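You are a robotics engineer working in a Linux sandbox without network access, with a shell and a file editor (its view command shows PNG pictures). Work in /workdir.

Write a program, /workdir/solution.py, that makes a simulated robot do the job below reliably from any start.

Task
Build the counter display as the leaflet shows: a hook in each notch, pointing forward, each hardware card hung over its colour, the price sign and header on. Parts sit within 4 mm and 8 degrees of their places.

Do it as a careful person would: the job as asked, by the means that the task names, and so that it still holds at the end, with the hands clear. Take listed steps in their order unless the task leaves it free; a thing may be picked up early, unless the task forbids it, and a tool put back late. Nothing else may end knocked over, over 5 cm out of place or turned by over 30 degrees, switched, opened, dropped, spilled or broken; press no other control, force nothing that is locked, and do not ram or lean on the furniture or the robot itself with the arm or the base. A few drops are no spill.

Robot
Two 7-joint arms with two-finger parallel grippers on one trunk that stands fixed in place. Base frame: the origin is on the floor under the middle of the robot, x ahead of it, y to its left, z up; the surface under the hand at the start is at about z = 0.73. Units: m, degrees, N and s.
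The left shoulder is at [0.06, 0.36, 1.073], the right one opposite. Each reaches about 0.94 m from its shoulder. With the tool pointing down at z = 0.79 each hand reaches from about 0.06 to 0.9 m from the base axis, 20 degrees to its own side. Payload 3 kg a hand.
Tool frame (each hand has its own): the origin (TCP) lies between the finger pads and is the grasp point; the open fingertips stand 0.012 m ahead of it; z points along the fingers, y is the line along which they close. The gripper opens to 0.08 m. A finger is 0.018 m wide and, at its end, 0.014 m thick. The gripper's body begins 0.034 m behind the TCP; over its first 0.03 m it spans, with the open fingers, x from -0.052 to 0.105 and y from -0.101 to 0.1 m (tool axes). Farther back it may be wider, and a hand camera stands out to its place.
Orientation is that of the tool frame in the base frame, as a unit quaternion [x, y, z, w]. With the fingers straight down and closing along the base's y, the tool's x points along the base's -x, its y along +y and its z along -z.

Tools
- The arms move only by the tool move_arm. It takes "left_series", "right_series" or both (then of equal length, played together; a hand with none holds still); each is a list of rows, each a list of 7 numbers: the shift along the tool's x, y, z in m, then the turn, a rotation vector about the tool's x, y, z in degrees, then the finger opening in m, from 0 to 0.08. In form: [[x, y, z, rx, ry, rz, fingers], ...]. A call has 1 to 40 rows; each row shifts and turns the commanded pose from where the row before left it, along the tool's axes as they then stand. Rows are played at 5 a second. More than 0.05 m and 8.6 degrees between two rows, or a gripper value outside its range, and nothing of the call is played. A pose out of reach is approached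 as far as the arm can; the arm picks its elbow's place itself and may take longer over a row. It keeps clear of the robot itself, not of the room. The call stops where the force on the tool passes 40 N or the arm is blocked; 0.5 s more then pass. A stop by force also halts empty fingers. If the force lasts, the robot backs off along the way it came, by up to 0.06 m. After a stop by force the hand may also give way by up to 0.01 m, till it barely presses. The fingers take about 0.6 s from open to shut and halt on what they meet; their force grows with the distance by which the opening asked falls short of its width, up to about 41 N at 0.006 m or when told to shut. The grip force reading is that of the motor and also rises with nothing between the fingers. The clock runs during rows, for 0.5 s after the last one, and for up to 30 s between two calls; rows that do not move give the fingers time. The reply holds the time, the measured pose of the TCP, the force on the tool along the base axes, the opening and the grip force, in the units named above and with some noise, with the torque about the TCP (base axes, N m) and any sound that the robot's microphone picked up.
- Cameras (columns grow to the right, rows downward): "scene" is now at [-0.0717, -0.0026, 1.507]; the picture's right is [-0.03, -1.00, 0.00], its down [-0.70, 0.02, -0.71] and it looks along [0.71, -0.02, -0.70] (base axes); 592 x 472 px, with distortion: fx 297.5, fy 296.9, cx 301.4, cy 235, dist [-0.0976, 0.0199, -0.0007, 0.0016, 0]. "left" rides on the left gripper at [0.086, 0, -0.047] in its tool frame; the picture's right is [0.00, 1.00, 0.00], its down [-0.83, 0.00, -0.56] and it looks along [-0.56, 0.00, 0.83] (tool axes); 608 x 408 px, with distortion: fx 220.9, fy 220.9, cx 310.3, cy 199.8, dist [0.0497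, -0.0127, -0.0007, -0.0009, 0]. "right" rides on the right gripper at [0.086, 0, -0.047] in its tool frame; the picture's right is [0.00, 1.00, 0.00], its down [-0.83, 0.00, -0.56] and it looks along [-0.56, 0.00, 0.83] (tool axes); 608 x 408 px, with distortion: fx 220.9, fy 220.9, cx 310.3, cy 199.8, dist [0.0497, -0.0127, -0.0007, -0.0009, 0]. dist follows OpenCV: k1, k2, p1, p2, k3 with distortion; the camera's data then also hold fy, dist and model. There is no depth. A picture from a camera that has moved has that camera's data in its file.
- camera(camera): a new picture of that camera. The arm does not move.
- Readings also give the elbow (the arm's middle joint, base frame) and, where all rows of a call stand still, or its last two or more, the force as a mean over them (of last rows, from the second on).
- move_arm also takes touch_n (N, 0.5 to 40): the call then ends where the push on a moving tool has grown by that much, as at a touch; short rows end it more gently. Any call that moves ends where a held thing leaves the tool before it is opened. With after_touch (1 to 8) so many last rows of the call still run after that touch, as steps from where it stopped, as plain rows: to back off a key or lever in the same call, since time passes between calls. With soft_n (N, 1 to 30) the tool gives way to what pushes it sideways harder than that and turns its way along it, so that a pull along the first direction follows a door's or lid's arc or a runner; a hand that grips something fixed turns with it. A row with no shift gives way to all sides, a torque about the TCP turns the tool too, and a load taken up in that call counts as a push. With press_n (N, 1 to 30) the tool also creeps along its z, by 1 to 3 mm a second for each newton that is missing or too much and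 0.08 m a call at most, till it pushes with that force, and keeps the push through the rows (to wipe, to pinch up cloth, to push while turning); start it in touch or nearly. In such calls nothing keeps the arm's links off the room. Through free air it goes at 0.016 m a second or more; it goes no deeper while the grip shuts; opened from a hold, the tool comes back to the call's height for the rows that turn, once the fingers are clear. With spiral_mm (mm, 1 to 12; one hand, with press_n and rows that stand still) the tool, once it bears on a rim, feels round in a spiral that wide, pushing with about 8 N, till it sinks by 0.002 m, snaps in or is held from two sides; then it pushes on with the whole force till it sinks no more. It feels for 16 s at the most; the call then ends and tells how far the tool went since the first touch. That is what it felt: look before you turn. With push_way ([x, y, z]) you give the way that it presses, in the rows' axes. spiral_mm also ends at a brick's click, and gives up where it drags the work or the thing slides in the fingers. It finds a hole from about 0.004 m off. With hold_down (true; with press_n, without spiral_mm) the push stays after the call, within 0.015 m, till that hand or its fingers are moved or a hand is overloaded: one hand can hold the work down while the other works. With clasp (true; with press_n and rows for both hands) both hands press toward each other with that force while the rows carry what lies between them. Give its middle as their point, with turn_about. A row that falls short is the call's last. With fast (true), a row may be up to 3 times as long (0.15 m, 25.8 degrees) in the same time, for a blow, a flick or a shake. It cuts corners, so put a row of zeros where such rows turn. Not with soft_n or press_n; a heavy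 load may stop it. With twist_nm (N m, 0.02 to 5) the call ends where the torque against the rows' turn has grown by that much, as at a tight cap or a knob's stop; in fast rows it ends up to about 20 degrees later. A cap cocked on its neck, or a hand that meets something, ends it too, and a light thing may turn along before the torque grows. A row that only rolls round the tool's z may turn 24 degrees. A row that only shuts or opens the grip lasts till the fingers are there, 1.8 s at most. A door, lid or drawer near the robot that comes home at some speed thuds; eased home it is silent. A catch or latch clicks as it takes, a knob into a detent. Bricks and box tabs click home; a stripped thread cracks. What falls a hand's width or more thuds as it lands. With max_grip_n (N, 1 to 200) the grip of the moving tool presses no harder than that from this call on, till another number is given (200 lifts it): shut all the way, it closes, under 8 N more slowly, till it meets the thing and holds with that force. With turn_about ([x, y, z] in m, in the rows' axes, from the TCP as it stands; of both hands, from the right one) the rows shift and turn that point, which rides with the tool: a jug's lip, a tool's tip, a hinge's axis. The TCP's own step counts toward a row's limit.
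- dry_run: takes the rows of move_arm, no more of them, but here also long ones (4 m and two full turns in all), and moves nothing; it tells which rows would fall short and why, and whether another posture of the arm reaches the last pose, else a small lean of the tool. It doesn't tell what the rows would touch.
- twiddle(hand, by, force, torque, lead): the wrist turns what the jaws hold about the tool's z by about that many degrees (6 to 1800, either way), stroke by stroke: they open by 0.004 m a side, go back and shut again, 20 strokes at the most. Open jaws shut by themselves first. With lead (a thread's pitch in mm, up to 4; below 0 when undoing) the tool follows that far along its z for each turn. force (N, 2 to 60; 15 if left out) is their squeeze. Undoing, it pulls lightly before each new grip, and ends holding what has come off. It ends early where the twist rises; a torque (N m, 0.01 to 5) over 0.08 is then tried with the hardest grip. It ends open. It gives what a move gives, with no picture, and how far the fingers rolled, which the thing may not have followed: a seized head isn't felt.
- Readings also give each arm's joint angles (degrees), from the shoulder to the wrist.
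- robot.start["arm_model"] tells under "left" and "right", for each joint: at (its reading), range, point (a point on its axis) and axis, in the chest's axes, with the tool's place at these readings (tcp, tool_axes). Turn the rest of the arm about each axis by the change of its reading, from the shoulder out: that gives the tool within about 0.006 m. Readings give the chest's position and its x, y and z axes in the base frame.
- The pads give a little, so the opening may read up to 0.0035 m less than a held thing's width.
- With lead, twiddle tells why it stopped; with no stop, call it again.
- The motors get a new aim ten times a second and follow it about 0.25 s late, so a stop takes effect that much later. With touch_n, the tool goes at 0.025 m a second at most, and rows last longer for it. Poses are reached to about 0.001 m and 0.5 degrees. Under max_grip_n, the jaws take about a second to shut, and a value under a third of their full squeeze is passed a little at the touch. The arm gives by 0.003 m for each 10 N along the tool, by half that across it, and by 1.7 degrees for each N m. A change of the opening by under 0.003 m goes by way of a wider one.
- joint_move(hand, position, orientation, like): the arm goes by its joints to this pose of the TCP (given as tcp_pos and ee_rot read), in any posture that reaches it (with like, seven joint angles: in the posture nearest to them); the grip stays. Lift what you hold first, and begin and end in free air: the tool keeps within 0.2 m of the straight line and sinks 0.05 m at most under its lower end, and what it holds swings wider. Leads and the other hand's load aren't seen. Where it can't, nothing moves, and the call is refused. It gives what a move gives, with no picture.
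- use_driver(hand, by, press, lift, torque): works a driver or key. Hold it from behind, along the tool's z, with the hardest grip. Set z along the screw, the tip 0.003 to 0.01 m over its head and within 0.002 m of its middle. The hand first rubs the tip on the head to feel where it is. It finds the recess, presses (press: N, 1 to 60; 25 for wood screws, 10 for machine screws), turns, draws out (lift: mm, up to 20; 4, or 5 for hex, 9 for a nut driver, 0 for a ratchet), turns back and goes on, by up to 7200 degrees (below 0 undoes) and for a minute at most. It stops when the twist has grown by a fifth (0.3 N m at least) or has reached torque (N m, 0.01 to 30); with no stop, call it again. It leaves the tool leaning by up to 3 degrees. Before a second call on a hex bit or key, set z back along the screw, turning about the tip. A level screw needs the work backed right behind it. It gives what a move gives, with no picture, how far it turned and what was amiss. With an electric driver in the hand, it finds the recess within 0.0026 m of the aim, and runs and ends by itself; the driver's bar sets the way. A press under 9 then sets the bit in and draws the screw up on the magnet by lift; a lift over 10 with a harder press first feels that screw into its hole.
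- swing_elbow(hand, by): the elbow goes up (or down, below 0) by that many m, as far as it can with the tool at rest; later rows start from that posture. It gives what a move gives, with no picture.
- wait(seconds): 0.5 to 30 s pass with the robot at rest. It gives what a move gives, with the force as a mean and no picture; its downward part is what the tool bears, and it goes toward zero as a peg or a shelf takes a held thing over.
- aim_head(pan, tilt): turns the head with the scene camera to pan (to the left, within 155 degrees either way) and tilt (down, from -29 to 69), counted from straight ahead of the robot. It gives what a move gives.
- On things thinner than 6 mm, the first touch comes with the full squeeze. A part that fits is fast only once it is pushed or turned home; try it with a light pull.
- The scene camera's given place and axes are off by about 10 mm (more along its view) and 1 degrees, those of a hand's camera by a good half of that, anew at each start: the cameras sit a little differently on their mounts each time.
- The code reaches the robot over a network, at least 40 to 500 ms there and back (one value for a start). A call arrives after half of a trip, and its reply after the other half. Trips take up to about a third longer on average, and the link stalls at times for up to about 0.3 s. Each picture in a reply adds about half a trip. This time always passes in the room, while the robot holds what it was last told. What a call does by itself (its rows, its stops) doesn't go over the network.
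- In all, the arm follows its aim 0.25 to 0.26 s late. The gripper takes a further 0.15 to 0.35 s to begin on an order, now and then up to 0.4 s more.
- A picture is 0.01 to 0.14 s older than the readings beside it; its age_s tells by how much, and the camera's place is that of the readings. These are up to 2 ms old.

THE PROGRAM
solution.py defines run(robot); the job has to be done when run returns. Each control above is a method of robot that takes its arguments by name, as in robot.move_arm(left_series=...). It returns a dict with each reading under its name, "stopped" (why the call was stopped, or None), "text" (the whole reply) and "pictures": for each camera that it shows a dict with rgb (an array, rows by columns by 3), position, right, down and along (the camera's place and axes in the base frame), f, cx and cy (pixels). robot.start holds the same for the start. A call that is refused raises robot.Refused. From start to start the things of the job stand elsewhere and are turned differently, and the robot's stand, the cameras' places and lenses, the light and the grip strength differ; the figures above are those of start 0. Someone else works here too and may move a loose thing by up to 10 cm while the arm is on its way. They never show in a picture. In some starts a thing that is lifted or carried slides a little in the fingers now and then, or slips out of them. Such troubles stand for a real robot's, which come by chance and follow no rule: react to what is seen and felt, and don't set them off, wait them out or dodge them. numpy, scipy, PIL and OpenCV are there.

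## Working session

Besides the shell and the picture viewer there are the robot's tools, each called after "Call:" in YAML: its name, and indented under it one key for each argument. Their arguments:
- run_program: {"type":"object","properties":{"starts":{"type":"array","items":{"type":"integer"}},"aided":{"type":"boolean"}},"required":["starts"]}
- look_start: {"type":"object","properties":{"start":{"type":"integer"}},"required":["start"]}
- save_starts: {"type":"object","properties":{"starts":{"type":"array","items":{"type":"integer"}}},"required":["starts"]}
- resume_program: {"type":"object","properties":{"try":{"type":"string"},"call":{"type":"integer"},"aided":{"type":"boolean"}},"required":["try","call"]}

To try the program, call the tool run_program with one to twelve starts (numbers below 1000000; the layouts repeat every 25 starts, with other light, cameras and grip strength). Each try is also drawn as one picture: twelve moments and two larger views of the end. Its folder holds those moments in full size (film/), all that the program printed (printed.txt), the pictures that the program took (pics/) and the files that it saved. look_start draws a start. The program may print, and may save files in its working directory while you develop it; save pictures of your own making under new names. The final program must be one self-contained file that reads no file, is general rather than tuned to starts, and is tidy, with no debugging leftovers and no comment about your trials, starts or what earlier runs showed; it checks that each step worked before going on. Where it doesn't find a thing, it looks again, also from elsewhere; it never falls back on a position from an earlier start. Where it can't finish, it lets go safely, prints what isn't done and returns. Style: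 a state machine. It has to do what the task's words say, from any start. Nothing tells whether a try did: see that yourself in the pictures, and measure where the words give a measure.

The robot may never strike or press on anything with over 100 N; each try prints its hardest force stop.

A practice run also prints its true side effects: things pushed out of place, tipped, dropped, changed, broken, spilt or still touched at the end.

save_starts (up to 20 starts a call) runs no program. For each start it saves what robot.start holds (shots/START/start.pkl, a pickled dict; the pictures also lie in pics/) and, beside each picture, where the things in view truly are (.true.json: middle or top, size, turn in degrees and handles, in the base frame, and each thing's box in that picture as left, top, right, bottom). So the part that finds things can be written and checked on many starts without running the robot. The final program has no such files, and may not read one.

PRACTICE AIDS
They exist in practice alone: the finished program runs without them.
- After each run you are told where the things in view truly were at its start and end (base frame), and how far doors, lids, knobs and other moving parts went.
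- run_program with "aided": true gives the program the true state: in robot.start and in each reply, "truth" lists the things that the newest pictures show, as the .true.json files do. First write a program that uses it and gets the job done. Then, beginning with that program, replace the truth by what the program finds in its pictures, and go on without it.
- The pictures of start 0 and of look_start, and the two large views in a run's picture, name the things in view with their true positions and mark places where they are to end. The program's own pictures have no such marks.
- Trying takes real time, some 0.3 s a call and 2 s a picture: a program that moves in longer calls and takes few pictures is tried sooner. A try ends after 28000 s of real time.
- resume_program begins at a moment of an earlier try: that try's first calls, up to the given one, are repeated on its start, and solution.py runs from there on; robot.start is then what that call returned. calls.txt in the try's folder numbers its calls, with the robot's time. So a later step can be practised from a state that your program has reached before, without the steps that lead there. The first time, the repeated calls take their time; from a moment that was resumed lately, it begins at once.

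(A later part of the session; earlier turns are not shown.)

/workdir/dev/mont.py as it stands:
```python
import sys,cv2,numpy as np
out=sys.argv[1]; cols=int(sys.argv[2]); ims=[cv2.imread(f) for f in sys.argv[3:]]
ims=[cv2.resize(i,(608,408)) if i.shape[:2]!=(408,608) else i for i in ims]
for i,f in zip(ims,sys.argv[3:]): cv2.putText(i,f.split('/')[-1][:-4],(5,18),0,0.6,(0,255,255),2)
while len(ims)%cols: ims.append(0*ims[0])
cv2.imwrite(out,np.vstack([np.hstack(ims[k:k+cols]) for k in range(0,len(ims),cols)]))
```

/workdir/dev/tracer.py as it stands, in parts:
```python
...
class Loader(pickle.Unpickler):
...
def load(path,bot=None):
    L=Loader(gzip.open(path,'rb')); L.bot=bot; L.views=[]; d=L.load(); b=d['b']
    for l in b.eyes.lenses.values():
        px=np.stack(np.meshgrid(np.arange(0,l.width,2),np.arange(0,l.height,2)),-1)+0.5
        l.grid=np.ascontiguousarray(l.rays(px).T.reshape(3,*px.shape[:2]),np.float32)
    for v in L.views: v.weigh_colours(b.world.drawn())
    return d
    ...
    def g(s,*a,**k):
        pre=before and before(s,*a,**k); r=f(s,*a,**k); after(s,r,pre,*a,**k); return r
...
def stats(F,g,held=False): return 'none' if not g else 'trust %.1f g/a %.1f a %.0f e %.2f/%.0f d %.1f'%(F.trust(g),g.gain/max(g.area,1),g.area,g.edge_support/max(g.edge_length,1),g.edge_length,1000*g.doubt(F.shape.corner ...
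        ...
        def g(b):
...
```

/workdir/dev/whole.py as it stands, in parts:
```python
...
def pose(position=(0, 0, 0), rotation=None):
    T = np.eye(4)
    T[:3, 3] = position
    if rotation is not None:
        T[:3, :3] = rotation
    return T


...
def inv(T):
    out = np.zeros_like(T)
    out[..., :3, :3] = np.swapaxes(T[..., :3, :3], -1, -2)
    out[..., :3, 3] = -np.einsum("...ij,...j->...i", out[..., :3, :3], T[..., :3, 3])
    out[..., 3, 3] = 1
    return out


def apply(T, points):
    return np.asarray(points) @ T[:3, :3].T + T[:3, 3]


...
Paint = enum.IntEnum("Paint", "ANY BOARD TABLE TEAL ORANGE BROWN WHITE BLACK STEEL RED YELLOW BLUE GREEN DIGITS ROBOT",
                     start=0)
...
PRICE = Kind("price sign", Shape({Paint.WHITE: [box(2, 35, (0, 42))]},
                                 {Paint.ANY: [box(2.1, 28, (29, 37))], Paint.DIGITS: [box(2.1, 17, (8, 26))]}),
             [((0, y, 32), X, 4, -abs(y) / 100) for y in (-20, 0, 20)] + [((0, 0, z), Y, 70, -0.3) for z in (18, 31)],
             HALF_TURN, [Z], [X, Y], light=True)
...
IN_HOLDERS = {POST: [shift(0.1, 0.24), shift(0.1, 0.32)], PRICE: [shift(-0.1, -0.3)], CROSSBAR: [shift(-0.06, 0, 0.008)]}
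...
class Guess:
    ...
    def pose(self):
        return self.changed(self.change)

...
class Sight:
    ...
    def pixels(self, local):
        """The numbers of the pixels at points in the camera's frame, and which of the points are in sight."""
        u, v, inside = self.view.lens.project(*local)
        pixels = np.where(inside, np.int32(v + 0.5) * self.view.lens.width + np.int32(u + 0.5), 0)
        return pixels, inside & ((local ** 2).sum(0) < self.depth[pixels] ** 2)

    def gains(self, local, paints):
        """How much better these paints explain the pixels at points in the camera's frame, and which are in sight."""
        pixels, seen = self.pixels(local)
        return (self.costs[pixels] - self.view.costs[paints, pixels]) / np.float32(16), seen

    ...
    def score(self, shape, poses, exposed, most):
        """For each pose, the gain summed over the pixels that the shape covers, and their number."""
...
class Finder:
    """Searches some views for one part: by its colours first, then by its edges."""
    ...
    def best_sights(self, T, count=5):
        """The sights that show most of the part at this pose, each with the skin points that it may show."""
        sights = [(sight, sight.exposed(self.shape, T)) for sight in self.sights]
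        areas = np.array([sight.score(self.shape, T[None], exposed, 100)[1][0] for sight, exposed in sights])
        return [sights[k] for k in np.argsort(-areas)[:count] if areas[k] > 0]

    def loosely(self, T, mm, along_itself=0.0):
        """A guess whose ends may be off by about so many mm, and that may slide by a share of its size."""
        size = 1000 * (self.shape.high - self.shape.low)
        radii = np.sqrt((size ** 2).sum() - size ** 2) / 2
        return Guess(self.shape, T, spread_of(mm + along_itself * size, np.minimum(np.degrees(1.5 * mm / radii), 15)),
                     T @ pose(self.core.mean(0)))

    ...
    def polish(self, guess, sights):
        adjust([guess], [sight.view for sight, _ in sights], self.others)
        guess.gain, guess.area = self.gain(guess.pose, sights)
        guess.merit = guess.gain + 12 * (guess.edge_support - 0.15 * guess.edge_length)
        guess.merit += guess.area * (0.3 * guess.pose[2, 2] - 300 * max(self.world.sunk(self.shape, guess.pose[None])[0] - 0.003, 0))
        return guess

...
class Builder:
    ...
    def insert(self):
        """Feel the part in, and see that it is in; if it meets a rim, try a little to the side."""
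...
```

```bash
cd /workdir && cat src/i_eyes.py; cat dev/tracer.py
```

```text
# ---------------------------------------------------------------- looking

# Where the left camera stands, what it looks at (mm, in the board's frame) and where its picture's down points.
HIGH_VIEWS = [((-250, 400, 310), (-90, 380, 0), X), ((-30, 330, 300), (20, 100, 0), -Y), ((110, 400, 330), (110, 380, 0), -X),
              ((90, 130, 330), (70, 100, 0), -X), ((-150, 80, 330), (-120, 80, 0), -X), ((-170, 200, 300), (50, 150, 0), X),
              ((-50, 20, 300), (0, 220, 0), Y)]
CLOSE_VIEWS = [((30, 130, 170), (55, 20, 16), -Y), ((30, 20, 190), (55, 20, 16), -X), ((-20, -40, 160), (55, 40, 16), X + Y)]
SLIDE = (0.003, 5)
SIGHT_WAYS = np.array([(turn(Z, round_about) @ turn(Y, -up))[:3, 0]
                       for up in (5, 20, 35, 50, 65, 80) for round_about in range(0, 360, 20)])
SIGHT_FRAMES = np.array([[frame(0, -way, np.cross(way, Z)) @ turn(Z, roll) for roll in range(0, 360, 45)] for way in SIGHT_WAYS])


class Eyes:
    """Takes pictures and keeps the world in step with them; `views` holds those since a part was last moved."""

    def __init__(self, rig):
        self.rig, self.world, self.views = rig, rig.world, []
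        pictures = rig.readings["pictures"]
        self.lenses = {camera: Lens(picture) for camera, picture in pictures.items()}
        self.mounts = {arm: inv(arm.pose) @ given_pose(pictures[arm.side]) for arm in rig.arms}
        self.random = np.random.default_rng(0)

    def picture(self, camera, blockers):
        view = View(self.rig.robot.camera(camera=camera)["pictures"][camera], self.lenses[camera], blockers)
        view.weigh_colours(self.world.drawn())
        return view

    def shoot(self, arm):
        view = self.picture(arm.side, finger_boxes(arm.width).carried(arm.pose) + arm.other.body())
        self.views = self.views[-19:] + [view]
        return view

    def glance(self, arm):
        """Fresh views: from a working arm, whose readings or load set the frame, and from the other one if that is watching."""
        self.views = []
        self.shoot(arm).play = 1.5 if arm.load else 0.1
        if not arm.other.parked_now():
            self.shoot(arm.other).play = 4

    def point(self, arm, cameras, shunned=Boxes()):
        """Bring a hand's camera to the first of these poses that the arm can get to; tells whether there was one."""
        tools = cameras @ inv(self.mounts[arm])
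        tools = tools[np.isfinite(arm.chain.ease(tools))]
        obstacles = self.world.obstacles() + self.world.hiding_room() + arm.other.body() + shunned
        batches = (some[arm.hand().gaps(some, obstacles, 0.03) > 0.018][:24] for some in np.array_split(tools, 1 + len(tools) // 50))
        reached = (arm.reach(some[:, None], obstacles) for some in batches if len(some))
        for posture in itertools.islice((q for postures, costs in reached for q in postures[costs < 2.5][:2, 0]), 4):
            way = arm.route(posture)
            if way is not None:
                arm.follow(way)
                return True
        return False

    def tour(self, stops, scatter=0.0):
        """Take a picture with each hand from each of the stops, or from as near to it as there is room."""
        for arm in self.rig.arms:
            mirror = np.array([1, arm.outward[1], 1])
            for eye, target, down in stops:
                eye, target = apply(self.world.board, np.array([eye, target]) * mirror / 1000)
                eye += scatter * self.random.uniform(-1, 1, 3) * (1, 1, 0)
                home = unit((arm.chain.shoulder - eye) * (1, 1, 0))
                shifts = sorted((rise * Z + pull * home for rise in np.arange(0, 0.1, 0.015) for pull in np.arange(0, 0.2, 0.02)),
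                                key=np.linalg.norm)
                if self.point(arm, np.array([frame(eye + v, target - eye - v, np.cross(down * mirror, target - eye - v))
                                             for v in shifts])):
                    self.shoot(arm)
            arm.park()

    def vantages(self, arm, points, distance, screens, across):
        """Camera poses and their merits, the best first: from where the points are in sight and have not been seen yet.

        `across` is a line along which a look would tell most, if there is one."""
        middle = points.mean(0)
        earlier = [view.eye - middle for view in self.views if view.project(middle)[1]]
        novelty = [min([angle(way, other) for other in earlier if np.linalg.norm(other) < 1.6 * distance] + [50]) / 50
                   for way in SIGHT_WAYS]
        in_sight = [1 - screens.hide(points, middle + distance * way).mean() for way in SIGHT_WAYS]
        merits = 3 * np.array(in_sight) + 1.5 * np.array(novelty) + 0.5 * SIGHT_WAYS[:, 2] + np.abs(SIGHT_WAYS @ across)
        further = np.array([1, 1.25, 1.55])[:, None, None]
        cameras = (SIGHT_FRAMES @ np.array([shift(z=-distance * factor) for factor in further.ravel()])[:, None, None])
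        cameras = moved(cameras.reshape(-1, 4, 4), middle)
        tools = cameras @ inv(self.mounts[arm])
        merits = (np.broadcast_to(merits[:, None] - 1.5 * further, (3, *SIGHT_FRAMES.shape[:2])).ravel() + arm.chain.ease(tools)
                  + 0.15 * np.einsum("nij,ij->n", tools[:, :3, :3], arm.pose[:3, :3])
                  - np.linalg.norm(tools[:, :3, 3] - arm.pose[:3, 3], axis=1))
        order = np.argsort(-merits)[:900]
        return cameras[order], merits[order]

    def look_at(self, points, distance, part=None, busy=None):
        """Take one more picture of the points, which may lie on a part; a busy arm stays where it is meanwhile."""
        screens = (self.world.drawn(part) + (busy.body() if busy else Boxes())).grown(-0.002)
        options = [(arm, *self.vantages(arm, points, distance, screens, 0 * Z)) for arm in self.rig.arms if arm is not busy]
        for arm, cameras, _ in sorted(options, key=lambda option: -option[2][0]):
            if not busy:
                arm.other.park()
            if self.point(arm, cameras, busy.body().grown(0.02) if busy else Boxes()):
                self.shoot(arm)
                break

    def look_at_part(self, part, busy=None):
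        self.look_at(part.marks(), 0.12 + 0.4 * np.ptp(part.shape.corners), part, busy)

    def watch(self, arm, site, room):
        """Bring the other hand's camera to where it sees the held part and its site, but keeps out of the room."""
        part = arm.load
        screens = (self.world.drawn(part) + arm.body()).grown(-0.002)
        cameras, _ = self.vantages(arm.other, np.vstack([part.marks(), part.marks(site.pose)]),
                                   0.15 + 0.3 * np.ptp(part.shape.corners), screens, arm.pose[:3, 1])
        self.point(arm.other, cameras, room.grown(0.015))

    def find_board(self):
        """Find the plinth roughly: with the head's camera, turned this way and that, or else with a hand's."""
        level = TABLE_HEIGHT - BOARD.low[2] + (PLINTH_TOP + 1) / 1000
        for pan, tilt in ((0, 45), (0, 35), (20, 45), (-20, 45), (0, 58)):
            self.rig.ask("aim_head", pan=pan, tilt=tilt)
            found = find_patches(self.picture("scene", Boxes()), level)
            if found:
                return found[0]
        for arm, ahead in itertools.product(self.rig.arms, (0.75, 0.6, 0.9)):
            eye, target = np.array([0.45, 0, 1.15]) + 0.1 * arm.outward, np.array([ahead, 0, level])
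            arm.other.park()
            found = self.point(arm, frame(eye, target - eye, -Y)[None]) and find_patches(self.shoot(arm), level)
            if found:
                return found[0]
        raise Trouble("the plinth is nowhere to be seen")

    def calibrate(self, roughly):
        """Find where the board lies and how the hands' cameras sit, from the plinth in all the views."""
        if roughly:
            level = apply(self.world.board, Z * (PLINTH_TOP + 1) / 1000)[2]
            sightings = [(view, *patch) for view in self.views for found in [find_patches(view, level)] if found for patch in found[1]]
            if min(sum(view.lens is self.lenses[arm.side] for view, _, _ in sightings) for arm in self.rig.arms) < 8:
                self.world.board = None
                raise Trouble("the hands' cameras see too little of the plinth")
            self.world.board = align_patches(self.world.board, sightings)
        plinth = Guess(PLINTH, self.world.board, spread_of(5, (0.01, 0.01, 1)))
        adjust([plinth], self.views, self.world.shown(), lenses=[self.lenses[arm.side] for arm in self.rig.arms])
        self.world.board = self.world.plinth = plinth.pose
        for view in self.views:
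            view.weigh_colours(self.world.drawn())

    def first_survey(self, scatter):
        """Find the board, the leaflet and the parts, and how the cameras sit."""
        if self.world.board is None:
            self.world.board = self.find_board()
        self.views = []
        self.tour(HIGH_VIEWS, scatter)
        self.calibrate(roughly=True)
        self.world.leaflet.pose = Finder(self.world, self.world.leaflet, self.views).leaflet().pose
        doubtful = self.seek_lost()
        self.tour(CLOSE_VIEWS)
        self.calibrate(roughly=False)
        for part in self.world.known(self.world.leaflet):
            self.confirm(part)
        for part in doubtful:
            self.inspect(part)
        self.world.take_stock()

    def survey(self, scatter):
        """Look over the whole table again."""
        self.views = []
        self.tour(HIGH_VIEWS, scatter)
        self.update(self.world.known(self.world.leaflet))

    def look_around(self, point):
        """Look at the surroundings of a point, and at the board below it, from three sides."""
        self.views = []
        below = np.r_[point[:2], self.world.board[2, 3] + 0.01]
        ring = np.array([below + 0.07 * turn(Z, degrees)[:3, 0] for degrees in range(0, 360, 30)] + 4 * [point])
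        for _ in range(3):
            self.look_at(ring, 0.22)
        self.update([part for part in self.world.known(self.world.leaflet) if part.solid.distance(ring).min() < 0.06])

    def update(self, parts):
        """Check those of the parts that the views show, and seek all that are lost."""
        shown = [part for part in parts if not self.world.bears(part) and Finder(self.world, part, self.views).shows()]
        unsure = [part for part in shown if not self.confirm(part)]
        doubtful = self.seek_lost()
        for part in unsure:
            self.locate(part)
        for part in doubtful:
            self.inspect(part)
        self.world.take_stock()

    def confirm(self, part, *other_poses, least=0.0):
        """Whether the views bear out that the part is about where it is thought to be; if so, its pose is refined."""
        finder = Finder(self.world, part, self.views)
        guess = finder.follow(*other_poses)
        if not guess:
            return False
        doubt = guess.doubt(part.shape.corners)
        has_moved = part.travel(guess.pose) > 0.003 + doubt
        if finder.trust(guess) < (1 if has_moved else least):
            return False
        if has_moved or doubt < 0.0015:
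            part.pose = guess.pose
        return True

    def locate(self, part, *other_poses, busy=None):
        """Make sure where a part is: in doubt with more looks, and then by a search. It is lost if that fails."""
        for least in (0.3, 0.1):
            if self.confirm(part, *other_poses, least=least):
                return
            self.look_at_part(part, busy)
        if not self.confirm(part, *other_poses):
            self.search(part)

    def search(self, part):
        """Seek a part all over the views; tells how far the find is to be trusted."""
        finder = Finder(self.world, part, self.views)
        seats = [self.world.rest(place) for place in self.world.places
                 if place.takes(part) and place.carried() and place.part in (None, part)]
        guess = finder.search([T for T in (part.pose, part.last_seen) if T is not None][:1] + seats)
        if guess:
            part.pose = guess.pose
        else:
            self.world.lose(part)
        return finder.certainty(guess)

    def seek_lost(self):
        """Seek the lost parts; gives the finds that are in doubt."""
        return [part for part in self.world.parts if part.pose is None and 0 < self.search(part) < 1]

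    def inspect(self, part):
        """Have a closer look at a part, from two sides, and fit it afresh."""
        for _ in range(2):
            self.look_at_part(part)
        self.search(part)

    def follow_droop(self, place):
        """Note how far the hook in a place has drooped under the weight of the cards."""
        hook, fits = place.part, []
        for degrees in (0, -2.5, 2.5, 5):
            guess = Guess(hook.shape, place.found @ turn(Y, -degrees), spread_of(1.2, 1), place.found)
            adjust([guess], self.views, self.world.shown(hook))
            fits.append((guess.edge_support - 20 * bool(degrees), guess.first))
        place.found = max(fits, key=lambda fit: fit[0])[1]

    def gauge(self, place, guesses):
        """Fit the plinth, what carries a place and these guesses (by part) to the views, and the views to each other."""
        for support in place.supports:
            if support.kind is HOOK:
                self.follow_droop(support)
            spread = spread_of(1.2, 1.5 if support.kind is HOOK else 0.3)
            guesses = {**guesses, support.part: Guess(support.part.shape, support.found, spread)}
        plinth = Guess(PLINTH, self.world.board, spread_of((1.2, 1.2, 0.8), 0.15), self.world.board @ place.home)
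        self.views = adjust([plinth, *guesses.values()], self.views, self.world.shown(*guesses))
        self.world.plinth = plinth.pose
        for part, guess in guesses.items():
            part.pose = guess.pose

    def fit_load(self, arm):
        """The pose in which the views show the held part, and how far that is to be trusted."""
        finder = Finder(self.world, arm.load, self.views)
        guess = finder.in_hand(arm.pose, arm.grip)
        return guess.pose, finder.trust(guess)

    def check_hold(self, arm, place=None):
        """Measure how the held part sits in the fingers, and where a place is; tells whether the part has slid.

        What the hand's own camera shows of a slide is in doubt till the other hand has seen it from the side."""
        part, before = arm.load, arm.load.pose
        self.glance(arm)
        if place:
            self.gauge(place, {})
        T, trust = self.fit_load(arm)
        if arm.other.parked_now() and not place and (trust < -0.6 or not within(part.miss(T), *SLIDE)):
            self.watch(arm, Site(part.pose), arm.body())
            self.glance(arm)
            T, trust = self.fit_load(arm)
        if arm.width < 0.001 and trust < -0.5:
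            arm.note_slip()
        if not within(part.miss(T), 0.0015, 2.5):
            part.pose = T
            part.pose = self.fit_load(arm)[0]
        if place:
            self.gauge(place, {part: pinched(part.shape, part.pose, arm.pose, arm.grip, 1)})
        arm.hold(part, arm.grip, inv(part.pose) @ arm.pose)
        return not within(part.miss(before), *SLIDE)

    def sits_well(self, part, place, strictly):
        """Whether the views show a part in its place; strictly, with some of the tolerance to spare."""
        if part.miss(self.world.rest(place))[0] > 0.012:
            return False
        self.gauge(place, {part: Finder(self.world, part, []).loosely(part.pose, 1)})
        rest = self.world.rest(place)
        if not strictly:
            return within(part.miss(rest), *TOLERANCE)
        sideways = abs(apply(inv(rest), part.middle)[1])
        return within(part.miss(rest), *np.multiply(TOLERANCE, 0.75)) and (part.kind is not POST or sideways < 0.0015)
"""Dev wrapper: logs states, fits and truth; dumps cases and checkpoints."""
import os
for k in ('OMP_NUM_THREADS','OPENBLAS_NUM_THREADS'): os.environ[k]='1'
import sys,time,pickle,re,gzip,traceback,resource,shutil
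import whole as W
from whole import *
cv2.setNumThreads(1)
np.set_printoptions(precision=1,suppress=True,linewidth=200)
U=np.array([1000]*3+[57.3]*3)
class Bot:
    def __init__(s,robot): s.r=robot; s.start=robot.start; s.Refused=robot.Refused; s.calls=0; s.cpu=0; s.now=robot.start['t']; s.pics=0; s.truth=None; s.t=0; s.out=open('moves.txt','w'); os.makedirs('img',exist_ok=True)
    def __getattr__(s,name):
        if name.startswith('__'): raise AttributeError(name)
        def call(**k):
            s.calls+=1; cpu=time.process_time()-getattr(s,'cpu',0); t0=getattr(s,'now',0)
            try:
                r=getattr(s.r,name)(**k); s.cpu=time.process_time(); s.now=r.get('t',t0)
                if name=='joint_move':
                    dq=np.abs(np.array(B.rig.readings[k['hand']+'_joint angles'])-k['like']).max(); ex=r['t']-t0-min(cpu,30)-0.85-0.0225*dq
                    if ex>2.6: print('   ! slow joint_move #%d dq %.0f extra %.1f cpu %.1f w %.0f'%(s.calls,dq,ex,cpu,1000*r[k['hand']+'_grip_width']),flush=True)
            except s.Refused as e:
                print('   REFUSED',s.calls,name,str(e)[:120],file=s.out,flush=True); raise
            if name=='camera':
                s.pics+=1; s.truth=(r.get('truth') or [])+([t for t in s.truth or [] if t not in (r.get('truth') or [])] if getattr(s,'last',-9)==s.calls-1 else []); s.last=s.calls
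                for c,p in r['pictures'].items():
                    p['tag']=(s.calls,c); cv2.imwrite('img/%04d_%s.png'%p['tag'],np.ascontiguousarray(p['rgb'][...,2::-1]),[cv2.IMWRITE_PNG_COMPRESSION,1])
            else:
                s.t=r['t']; h=k.get('hand') or ('left' if 'left_series' in k else 'right')
                snd=[l for l in r['text'].split('\n') if 'heard' in l.lower()]
                rows=k.get(h+'_series')
                print(s.calls,'t%.0f'%s.t,name,h,len(rows) if rows else '',np.array(r[h+'_tcp_pos'])*1000,'F',r[h+'_ft_force'],r[h+'_ft_torque'],'w %.1f'%(1000*r[h+'_grip_width']),(r['stopped'] or '')[:70],snd or '',file=s.out,flush=True)
                if snd or r['stopped'] and 'changed by as much' not in r['stopped']: print('   ! call',s.calls,name,(r['stopped'] or '')[:100],snd,flush=True)
            return r
        return call
BOT=None
import json
OPT=json.load(open('/workdir/dev/opts.json'))
_view=View.__init__
def view_init(s,picture,*a,**k): _view(s,picture,*a,**k); s.tag=picture.get('tag')
View.__init__=view_init
def view_state(s): return dict(png=cv2.imencode('.png',s.rgb,[cv2.IMWRITE_PNG_COMPRESSION,1])[1] if KEEP else None,given=s.given,lens=s.lens,blockers=s.blockers,play=s.play,tag=s.tag,dir=getattr(s,'dir',os.getcwd()),balance=getattr(s,'balance',None))
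KEEP=False
class Saver(pickle.Pickler):
    def persistent_id(s,o):
        if isinstance(o,Bot): return ('bot',)
        if isinstance(o,Kind) and o.name!='leaflet': return ('kind',o.name)
        if isinstance(o,Shape):
            for n,sh in SHAPES.items():
                if sh is o: return ('shape',n)
            return ('card',int(o.opaque.paints[0]))
        if isinstance(o,View): return ('view',view_state(o))
        if isinstance(o,np.ndarray) and o.dtype==np.float32 and o.ndim==3 and o.size>1e5: return ('grid',)
        if isinstance(o,dict) and 'pictures' in o: return ('dict',{k:v for k,v in o.items() if k!='pictures'})
KINDS={k.name:k for k in (POST,PRICE,CROSSBAR,HEADER,HOOK,CARD)}
SHAPES={**{n:k.shape for n,k in KINDS.items()},'plinth':PLINTH,'leaflet':LEAFLET}
import functools
cards=functools.cache(lambda c:card_shape(Paint(c)))
def picture_of(st):
    return cv2.imread('%s/img/%04d_%s.png'%(st['dir'],*st['tag']))[...,::-1]
class Loader(pickle.Unpickler):
    bot=None
    def persistent_load(s,p):
        if p[0]=='bot': return s.bot
        if p[0]=='kind': return KINDS[p[1]]
        if p[0]=='shape': return SHAPES[p[1]]
        if p[0]=='card': return cards(p[1])
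        if p[0]=='grid': return None
        if p[0]=='dict': return p[1]
        st=p[1]; v=View.__new__(View); v.rgb=np.ascontiguousarray(picture_of(st)); v.given,v.lens,v.blockers,v.tag,v.dir=st['given'],st['lens'],st['blockers'],st['tag'],st['dir']
        v.tone=cv2.GaussianBlur((np.float32(v.rgb)/255)**1.6,(0,0),0.5); v.costs=None; v.play=st.get('play',1.0); v.blockers.paints[v.blockers.paints==0]=Paint.ROBOT; s.views.append(v); return v
def load(path,bot=None):
    L=Loader(gzip.open(path,'rb')); L.bot=bot; L.views=[]; d=L.load(); b=d['b']
    for l in b.eyes.lenses.values():
        px=np.stack(np.meshgrid(np.arange(0,l.width,2),np.arange(0,l.height,2)),-1)+0.5
        l.grid=np.ascontiguousarray(l.rays(px).T.reshape(3,*px.shape[:2]),np.float32)
    for v in L.views: v.weigh_colours(b.world.drawn())
    return d
def save(name,**d):
    with gzip.open(name,'wb',1) as f: Saver(f).dump(dict(b=B,truth=BOT.truth,**d))
def truth_of(part,truth):
    c=[t for t in truth or [] if all(w in t['name'] for w in part.name.split())]
    if not c or part.pose is None: return ''
    t=min(c,key=lambda t:np.linalg.norm(np.array(t['centre'])-part.middle))
    return 'err %s (yaw %s tilt %s)'%((part.middle-t['centre'])*1000,t['yaw'],t['tilt'])
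def where(w,part): return 'lost' if part.pose is None else str((apply(inv(w.board),part.middle)*1000).round().astype(int))
def lean(T):
    z=T[:3,2]; return 'tilt %.0f az %.0f cam %+.1f'%(np.degrees(np.arccos(-z[2])),np.degrees(np.arctan2(z[1],z[0])),T[2,0])
def wrap(cls,name,after,before=None):
    f=getattr(cls,name)
    def g(s,*a,**k):
        pre=before and before(s,*a,**k); r=f(s,*a,**k); after(s,r,pre,*a,**k); return r
    g.__name__=name; setattr(cls,name,g)
def stats(F,g,held=False): return 'none' if not g else 'trust %.1f g/a %.1f a %.0f e %.2f/%.0f d %.1f'%(F.trust(g),g.gain/max(g.area,1),g.area,g.edge_support/max(g.edge_length,1),g.edge_length,1000*g.doubt(F.shape.corners))
def install():
    def pre_follow(F,*poses):
        if len(F.sights)<=6: save('case%04d_follow_%s.pk'%(BOT.calls,F.part.name.replace(' ','_')),part=F.part,views=[s.view for s in F.sights],poses=poses)
    def post_follow(F,g,pre,*poses):
        if not g: print('    follow',F.part.name,'not in sight'); return
        T=F.part.pose; F.part.pose=g.pose; m=F.part.miss(T)
        if len(F.sights)<=3 or F.trust(g)<1 or m[0]>0.0015: print('    follow #%d'%BOT.calls,F.part.name,'%dv'%len(F.sights),stats(F,g),'moved %.1f %.1f'%(m[0]*1000,m[1]),truth_of(F.part,BOT.truth),flush=True)
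        F.part.pose=T
    wrap(Finder,'follow',post_follow,pre_follow)
    def pre_hand(F,tool,grip): save('case%04d_hand_%s.pk'%(BOT.calls,F.part.name.replace(' ','_')),part=F.part,views=[s.view for s in F.sights],tool=tool,grip=grip)
    def post_hand(F,g,pre,tool,grip):
        T=F.part.pose; F.part.pose=g.pose
        print('    hand #%d'%BOT.calls,'%dv'%len(F.sights),stats(F,g,True),'slid',untwist(inv(tool)@g.pose@inv(T)@tool)*U,truth_of(F.part,BOT.truth),flush=True); F.part.pose=T
    wrap(Finder,'in_hand',post_hand,pre_hand)
    def post_search(F,g,pre,seeds=()):
        T=F.part.pose; F.part.pose=g and g.pose
        if not g or F.trust(g)<1.2 or B.surveys>1 or B.leg: print('    search',F.part.name,len(F.sights),'views',stats(F,g),where(F.world,F.part),truth_of(F.part,BOT.truth),flush=True)
        F.part.pose=T
    wrap(Finder,'search',post_search)
    def post_gauge(E,r,pre,place,guesses):
        for part in guesses:
            S=E.world.seat(place); M=pose(part.shape.middle)
            print('    gauge %dv seat'%len(E.views),untwist(inv(E.world.board@place.home)@S)*U,'part-seat',untwist(inv(S@M)@part.like(S)@M)*U,'d %.1f'%(1000*guesses[part].doubt(part.shape.corners)),truth_of(part,BOT.truth),flush=True)
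    wrap(Eyes,'gauge',post_gauge)
    def post_watch(E,r,pre,arm,site,room):
        if arm.other.parked_now(): print('    NO OBSERVER',flush=True); return
        v=(arm.other.pose@E.mounts[arm.other])[:3,3]-arm.load.middle
        print('    observer dist %.0f elev %.0f az %.0f along-y %.2f'%(1000*np.linalg.norm(v),90-angle(v,Z),np.degrees(np.arctan2(v[1],v[0])),abs(unit(v)@arm.pose[:3,1])),flush=True)
    wrap(Eyes,'watch',post_watch)
    def errand(S,r,pre,place): B._due=place.name; r or print('NO ERRAND for',place.name,flush=True)
    wrap(Strategy,'errand',errand)
    def state(name):
        f=getattr(Builder,name)
        def g(b):
            save('state%04d_%s.pk'%(BOT.calls,name),state=name)
            if b.troubles>=OPT['troubles'] or os.path.exists('/workdir/dev/STOP') or time.time()-T0>OPT['seconds']: print('ABORT'); return State.DONE
            if name not in('choose','lift','release','route','grip','align','insert'): print('  %s #%d t=%.0f'%(name,BOT.calls,BOT.t),flush=True)
            drop=OPT.get('drop',{}).get(os.getcwd().split('start')[-1])
            if name=='carry' and drop and drop[0]==b.part.kind.name and not getattr(b,'_dropped',0) and b.place:
                b._dropped=1; a=b.arm; m=b.part.middle; ax=b.part.pose[:3,1]*np.sign(b.part.pose[1,1]); print('TEST DROP',flush=True)
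                a.glide(moved(a.aim,np.array(drop[2])/1000)); m=b.part.middle; a.glide(pose(m)@turn(ax,drop[1])@pose(-m)@a.aim); a.glide(a.aim,opening=0.06); a.note_slip()
            r=f(b); w=b.world
            if name=='survey': print('  board',w.board[:3,3]*1000,'; '.join(p.name+where(w,p) for p in w.parts),flush=True)
            if name in('choose','route') and r in(State.APPROACH,State.CARRY):
                l=b.leg; d=l.destination; key=(d.place,tuple(d.pose[:2,3].round(3)))
                if name=='choose' or key!=b._key:
                    print('%s %s %s%s w%.0f%s %s (%s) -> %s (%s) real %.0f cpu %.0f'%('LEG' if name=='choose' else '  RE-ROUTE',b._due+':',l.part.name,where(w,l.part),l.grip.widths[0]*1000,'' if l.grip.firm[0] else '~' if np.allclose(l.grip.takes,l.grip.poses) else '~~',l.arm.side,lean(l.part.pose@l.grip.takes[0]),d.place.name if d.place else (apply(inv(w.board)@d.pose,l.part.shape.middle)*1000).round(),lean(d.pose@l.grip.poses[0]),time.time()-T0,time.process_time()),flush=True)
                b._key=key
            return r
        g.__name__=name; setattr(Builder,name,g)
    for s in State:
        if s is not State.DONE: state(s.name.lower())
    _feel=Arm.feel
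    def feel(a,*targets,**k):
        r=_feel(a,*targets,**k)
        if r: print('    touch #%d short'%BOT.calls,(a.pose[:3,3]-targets[-1][:3,3])*1000,'F',a.force,np.array(a.reading('ft_torque'))*100,flush=True)
        return r
    Arm.feel=feel
def run(robot):
    global BOT,B,T0
    T0=time.time(); BOT=Bot(robot); install(); shutil.copy(W.__file__,'whole_used.py'); state=State.SURVEY
    if os.path.exists('/workdir/dev/resume.txt') and robot.start['t']>0:
        d=load(open('/workdir/dev/resume.txt').read().strip(),BOT); B=d['b']; state=State[d['state'].upper()]
    else: B=Builder(BOT)
    try: B.run(state)
    finally:
        print('end t=%.0f real %.0f cpu %.0f mem %.0f calls %d pics %d troubles %d'%(BOT.t,time.time()-T0,time.process_time(),resource.getrusage(0).ru_maxrss/1024,BOT.calls,BOT.pics,B.troubles))
```

```bash
cd /workdir && python dev/mont.py v/a.png 3 runs/024_start144/img/{0028,0030,0038,0040,0091,0093}_right.png; ls runs/024_start144/state*.pk | tr '\n' ' '; grep -n "PRICE\b\|def price" -A3 src/d_kit.py | head -60
```

```text
runs/024_start144/state0000_survey.pk runs/024_start144/state0088_choose.pk runs/024_start144/state0088_search.pk runs/024_start144/state0095_choose.pk runs/024_start144/state0095_search.pk runs/024_start144/state0095_survey.pk runs/024_start144/state0126_choose.pk runs/024_start144/state0126_search.pk runs/024_start144/state0126_survey.pk runs/024_start144/state0161_choose.pk runs/024_start144/state0161_search.pk runs/024_start144/state0161_survey.pk runs/024_start144/state0197_approach.pk runs/024_start144/state0197_choose.pk runs/024_start144/state0203_grip.pk runs/024_start144/state0209_lift.pk runs/024_start144/state0214_carry.pk runs/024_start144/state0214_route.pk runs/024_start144/state0223_carry.pk runs/024_start144/state0223_route.pk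 runs/024_start144/state0229_carry.pk runs/024_start144/state0229_route.pk runs/024_start144/state0233_watch.pk runs/024_start144/state0237_align.pk runs/024_start144/state0246_insert.pk runs/024_start144/state0249_release.pk runs/024_start144/state0251_verify.pk runs/024_start144/state0253_approach.pk runs/024_start144/state0253_choose.pk runs/024_start144/state0259_grip.pk runs/024_start144/state0265_lift.pk runs/024_start144/state0267_carry.pk runs/024_start144/state0267_route.pk runs/024_start144/state0269_watch.pk runs/024_start144/state0272_align.pk runs/024_start144/state0281_insert.pk runs/024_start144/state0284_release.pk runs/024_start144/state0286_verify.pk runs/024_start144/state0288_choose.pk runs/024_start144/state0288_survey.pk runs/024_start144/state0323_choose.pk runs/024_start144/state0323_survey.pk runs/024_start144/state0355_choose.pk runs/024_start144/state0355_inspect.pk runs/024_start144/state0368_choose.pk runs/024_start144/state0368_finish.pk 149:PRICE = Kind("price sign", Shape({Paint.WHITE: [box(2, 35, (0, 42))]},
150-                                 {Paint.ANY: [box(2.1, 28, (29, 37))], Paint.DIGITS: [box(2.1, 17, (8, 26))]}),
151-             [((0, y, 32), X, 4, -abs(y) / 100) for y in (-20, 0, 20)] + [((0, 0, z), Y, 70, -0.3) for z in (18, 31)],
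152-             HALF_TURN, [Z], [X, Y], light=True)
--
196:IN_HOLDERS = {POST: [shift(0.1, 0.24), shift(0.1, 0.32)], PRICE: [shift(-0.1, -0.3)], CROSSBAR: [shift(-0.06, 0, 0.008)]}
197-TABLE = boxes_of(box((-210, 550), 600, (-60, -10)), paint=Paint.TABLE)
198-STAND = [box((3, 45), 210, (25, 220)), box((45, 100), 210, (55, 140))]
199-LEAFLET = Shape({Paint.WHITE: [box((0, 3), 210, (0, 297))]}, {Paint.WHITE: STAND}, clear=STAND, spacing=0.01)
```

View /workdir/v/a.png

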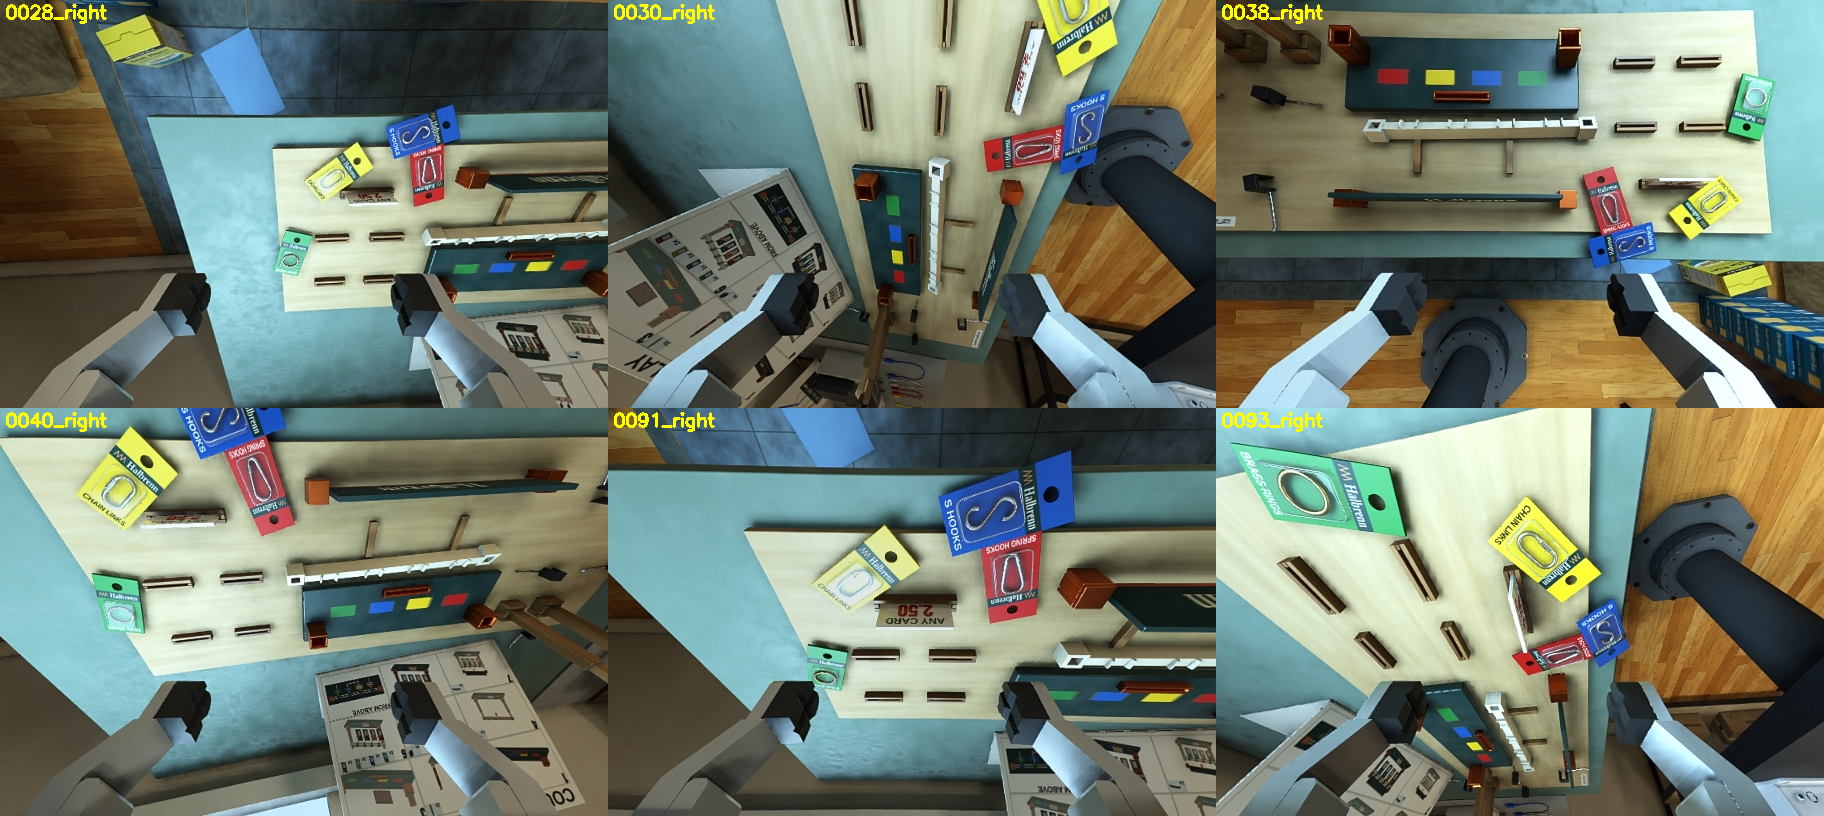

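```bash
cd /workdir && cat > dev/ps.py <<'E'
import sys; sys.path.insert(0,'/workdir/dev')
from tracer import *
for f in sys.argv[1:]:
    d=load(f); b=d['b']; w=b.world; p=[p for p in w.parts if p.kind is PRICE][0]
    F=Finder(w,p,b.eyes.views); T=w.board@IN_HOLDERS[PRICE][0]
    s=F.best_sights(T); g=F.polish(F.loosely(T,3),s); print(f,len(b.eyes.views),stats(F,g))
    for sight,ex in F.best_sights(g.pose,8):
        ga,a=sight.score(F.shape,g.pose[None],ex,2000); v=sight.view
        loc=apply(inv(v.camera)@g.pose,F.shape.skin[ex]).T; px,seen=sight.pixels(loc); pa=F.shape.paints[ex]
        out=''
        for paint in np.unique(pa):
            m=seen&(pa==paint); gg,_=sight.gains(loc,pa)
            if m.sum(): out+=' %s n%d g%.1f rgb%s'%(Paint(paint).name,m.sum(),gg[m].mean(),np.median(v.rgb.reshape(-1,3)[px[m]],0).astype(int))
        print('  ',v.tag,'g/a %.1f a %.0f'%(ga[0]/a[0],a[0]),out,'bal',v.lens.balance.round(2))
E
python dev/ps.py runs/024_start144/state{0088_choose,0095_choose,0126_choose,0161_choose}.pk; grep -h "price sign [0-9]*v\|search price" runs/02[34]*/printed.txt runs/01[67]*/printed.txt | awk '{for(i=1;i<=NF;i++) if($i=="trust") print $(i+1),$(i+3),$(i+7)}' | sort -n | head -50
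```

```text
runs/024_start144/state0088_choose.pk 20 trust -0.7 g/a -1.0 a 7075 e 0.71/799 d 0.6
   (80, 'right') g/a -1.8 a 2922  ANY n135 g-1.5 rgb[117 112  91] WHITE n539 g-2.9 rgb[112 106  85] DIGITS n194 g-0.9 rgb[64 36 28] bal [ 0.6 -0.2 -0.3]
   (82, 'right') g/a 0.5 a 2197  ANY n138 g-0.1 rgb[225 242 242] WHITE n567 g0.7 rgb[214 242 251] DIGITS n194 g1.9 rgb[168 143 147] bal [ 0.6 -0.2 -0.3]
   (40, 'right') g/a -2.1 a 857  ANY n139 g-1.5 rgb[119 119  93] WHITE n591 g-3.0 rgb[131 126 106] DIGITS n194 g-1.0 rgb[92 68 55] bal [ 0.6 -0.2 -0.3]
   (60, 'right') g/a 0.5 a 657  ANY n9 g-0.2 rgb[238 242 242] WHITE n283 g0.6 rgb[215 230 228] DIGITS n189 g2.1 rgb[198 173 163] bal [ 0.6 -0.2 -0.3]
   (47, 'left') g/a 0.4 a 469  ANY n142 g-1.0 rgb[243 246 250] WHITE n483 g0.8 rgb[241 242 238] DIGITS n187 g1.5 rgb[220 182 182] bal [-0.1 -0.  -0.1]
   (38, 'right') g/a -2.6 a 439  ANY n139 g-2.0 rgb[103  95  78] WHITE n603 g-3.5 rgb[126 120 101] DIGITS n194 g-1.6 rgb[83 54 43] bal [ 0.6 -0.2 -0.3]
   (63, 'right') g/a -3.3 a 443  ANY n1 g-2.4 rgb[102  93  72] WHITE n105 g-3.2 rgb[73 68 54] DIGITS n1 g-3.8 rgb[33 28 22] bal [ 0.6 -0.2 -0.3]
   (43, 'right') g/a -1.3 a 255  ANY n142 g-1.3 rgb[248 246 241] WHITE n632 g-1.5 rgb[221 227 209] DIGITS n191 g-0.0 rgb[194 189 189] bal [ 0.6 -0.2 -0.3]
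runs/024_start144/state0095_choose.pk 3 trust -1.0 g/a -1.3 a 4509 e 0.72/601 d 0.7
   (91, 'right') g/a -2.5 a 2289  ANY n135 g-1.2 rgb[128 124 100] WHITE n606 g-3.5 rgb[119 112  89] DIGITS n194 g-0.8 rgb[73 39 26] bal [ 0.5 -0.2 -0.3]
   (95, 'right') g/a 0.9 a 1446  ANY n138 g0.3 rgb[216 227 232] WHITE n528 g0.7 rgb[214 236 242] DIGITS n191 g3.0 rgb[175 131 138] bal [ 0.5 -0.2 -0.3]
   (93, 'right') g/a -2.1 a 774  ANY n135 g-2.2 rgb[136 129 104] WHITE n577 g-3.0 rgb[135 132 109] DIGITS n197 g-2.5 rgb[94 80 72] bal [ 0.5 -0.2 -0.3]
runs/024_start144/state0126_choose.pk 14 trust -0.6 g/a -0.5 a 3956 e 0.63/809 d 0.8
   (115, 'right') g/a -0.6 a 1075  ANY n138 g-0.6 rgb[247 250 251] WHITE n564 g-0.9 rgb[246 255 255] DIGITS n191 g1.6 rgb[203 168 171] bal [ 0.5 -0.2 -0.2]
   (123, 'right') g/a -2.3 a 827  ANY n139 g-1.9 rgb[148 147 107] WHITE n587 g-3.1 rgb[152 146 118] DIGITS n194 g-0.1 rgb[98 66 55] bal [ 0.5 -0.2 -0.2]
   (117, 'right') g/a 2.0 a 810  ANY n138 g1.8 rgb[178 198 205] WHITE n562 g1.7 rgb[199 225 233] DIGITS n194 g2.6 rgb[154 123 126] bal [ 0.5 -0.2 -0.2]
   (113, 'right') g/a -2.2 a 661  ANY n135 g-1.8 rgb[116 118  95] WHITE n576 g-2.9 rgb[138 131 109] DIGITS n197 g-1.0 rgb[87 59 44] bal [ 0.5 -0.2 -0.2]
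   (104, 'left') g/a 0.9 a 583  ANY n142 g-0.4 rgb[239 243 244] WHITE n521 g1.2 rgb[237 239 231] DIGITS n191 g1.6 rgb[202 168 170] bal [ 0.2 -0.1 -0.1]
   (125, 'right') g/a -0.3 a 314  ANY n142 g-0.6 rgb[228 231 232] WHITE n578 g-0.6 rgb[229 239 223] DIGITS n191 g1.2 rgb[177 150 138] bal [ 0.5 -0.2 -0.2]
   (106, 'left') g/a -1.4 a 288  ANY n139 g-1.0 rgb[182 169 135] WHITE n582 g-1.3 rgb[156 144 129] DIGITS n194 g-0.5 rgb[129 119 114] bal [ 0.2 -0.1 -0.1]
   (108, 'left') g/a -2.0 a 287  ANY n84 g-2.4 rgb[156 144  97] WHITE n362 g-2.1 rgb[127 116  96] DIGITS n190 g-1.9 rgb[106  93  78] bal [ 0.2 -0.1 -0.1]
runs/024_start144/state0161_choose.pk 16 trust -0.5 g/a -0.5 a 7728 e 0.66/984 d 0.6
   (161, 'right') g/a -0.1 a 2485  ANY n138 g-0.5 rgb[252 255 255] WHITE n597 g-0.1 rgb[246 254 255] DIGITS n194 g2.2 rgb[203 147 148] bal [ 0.8 -0.2 -0.3]
   (158, 'right') g/a -2.3 a 2420  ANY n139 g-1.8 rgb[132 128 100] WHITE n592 g-3.3 rgb[127 120  95] DIGITS n194 g-1.6 rgb[78 50 43] bal [ 0.8 -0.2 -0.3]
   (145, 'right') g/a 0.4 a 1139  ANY n138 g-0.2 rgb[231 248 250] WHITE n597 g0.2 rgb[233 255 255] DIGITS n194 g2.6 rgb[180 140 139] bal [ 0.8 -0.2 -0.3]
   (147, 'right') g/a 2.5 a 1038  ANY n138 g1.6 rgb[170 188 192] WHITE n561 g2.4 rgb[188 214 223] DIGITS n194 g2.9 rgb[150 120 124] bal [ 0.8 -0.2 -0.3]
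   (143, 'right') g/a -2.2 a 646  ANY n135 g-1.7 rgb[106 104  83] WHITE n595 g-2.8 rgb[128 124 102] DIGITS n197 g-1.6 rgb[81 62 49] bal [ 0.8 -0.2 -0.3]
   (153, 'right') g/a -1.1 a 641  ANY n139 g-0.8 rgb[119 124 115] WHITE n664 g-1.9 rgb[119 117 103] DIGITS n194 g-2.4 rgb[97 83 70] bal [ 0.8 -0.2 -0.3]
   (134, 'left') g/a 0.8 a 534  ANY n142 g-0.5 rgb[234 239 238] WHITE n559 g1.3 rgb[231 232 225] DIGITS n191 g1.4 rgb[208 176 175] bal [ 0.2 -0.1 -0.1]
   (151, 'right') g/a -2.7 a 401  ANY n139 g-1.8 rgb[130 124 101] WHITE n597 g-3.4 rgb[130 125 102] DIGITS n194 g-2.1 rgb[108  97  85] bal [ 0.8 -0.2 -0.3]
0.0 0.3 0.66/289
0.3 0.1 0.68/949
0.3 0.1 0.69/947
0.5 0.3 0.68/963
0.5 0.3 0.69/887
0.6 1.1 0.51/526
0.6 3.8 0.47/776
1.1 1.5 0.55/935
1.5 3.6 0.62/566
1.7 1.8 0.69/349
1.7 1.8 0.75/266
1.8 2.5 0.67/786
1.8 3.4 0.66/567
1.9 1.8 0.75/390
2.0 2.4 0.69/557
2.0 3.9 0.69/831
2.1 1.7 0.75/524
2.2 3.0 0.74/412
2.2 3.6 0.73/558
2.2 3.9 0.74/497
2.2 4.3 0.74/483
2.3 1.5 0.91/453
2.3 3.3 0.74/470
2.3 3.5 0.74/561
2.3 3.9 0.75/491
2.3 3.9 0.75/684
2.3 4.0 0.74/464
2.4 2.3 0.81/277
2.4 2.5 0.77/469
2.4 2.9 0.78/279
2.4 3.3 0.78/287
2.5 2.3 0.78/625
2.5 2.9 0.78/541
2.5 3.3 0.80/278
2.5 3.9 0.79/362
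2.5 4.0 0.79/380
2.5 4.0 0.79/471
2.6 2.6 0.80/550
2.6 2.7 0.78/638
2.6 2.8 0.79/526
2.6 3.0 0.82/280
2.7 1.9 0.86/521
2.7 2.4 0.86/334
2.7 2.8 0.81/519
2.7 3.6 0.82/490
2.7 4.0 0.81/424
2.7 4.1 0.82/404
2.7 4.2 0.82/393
2.8 2.2 0.82/778
2.8 2.9 0.84/277
```

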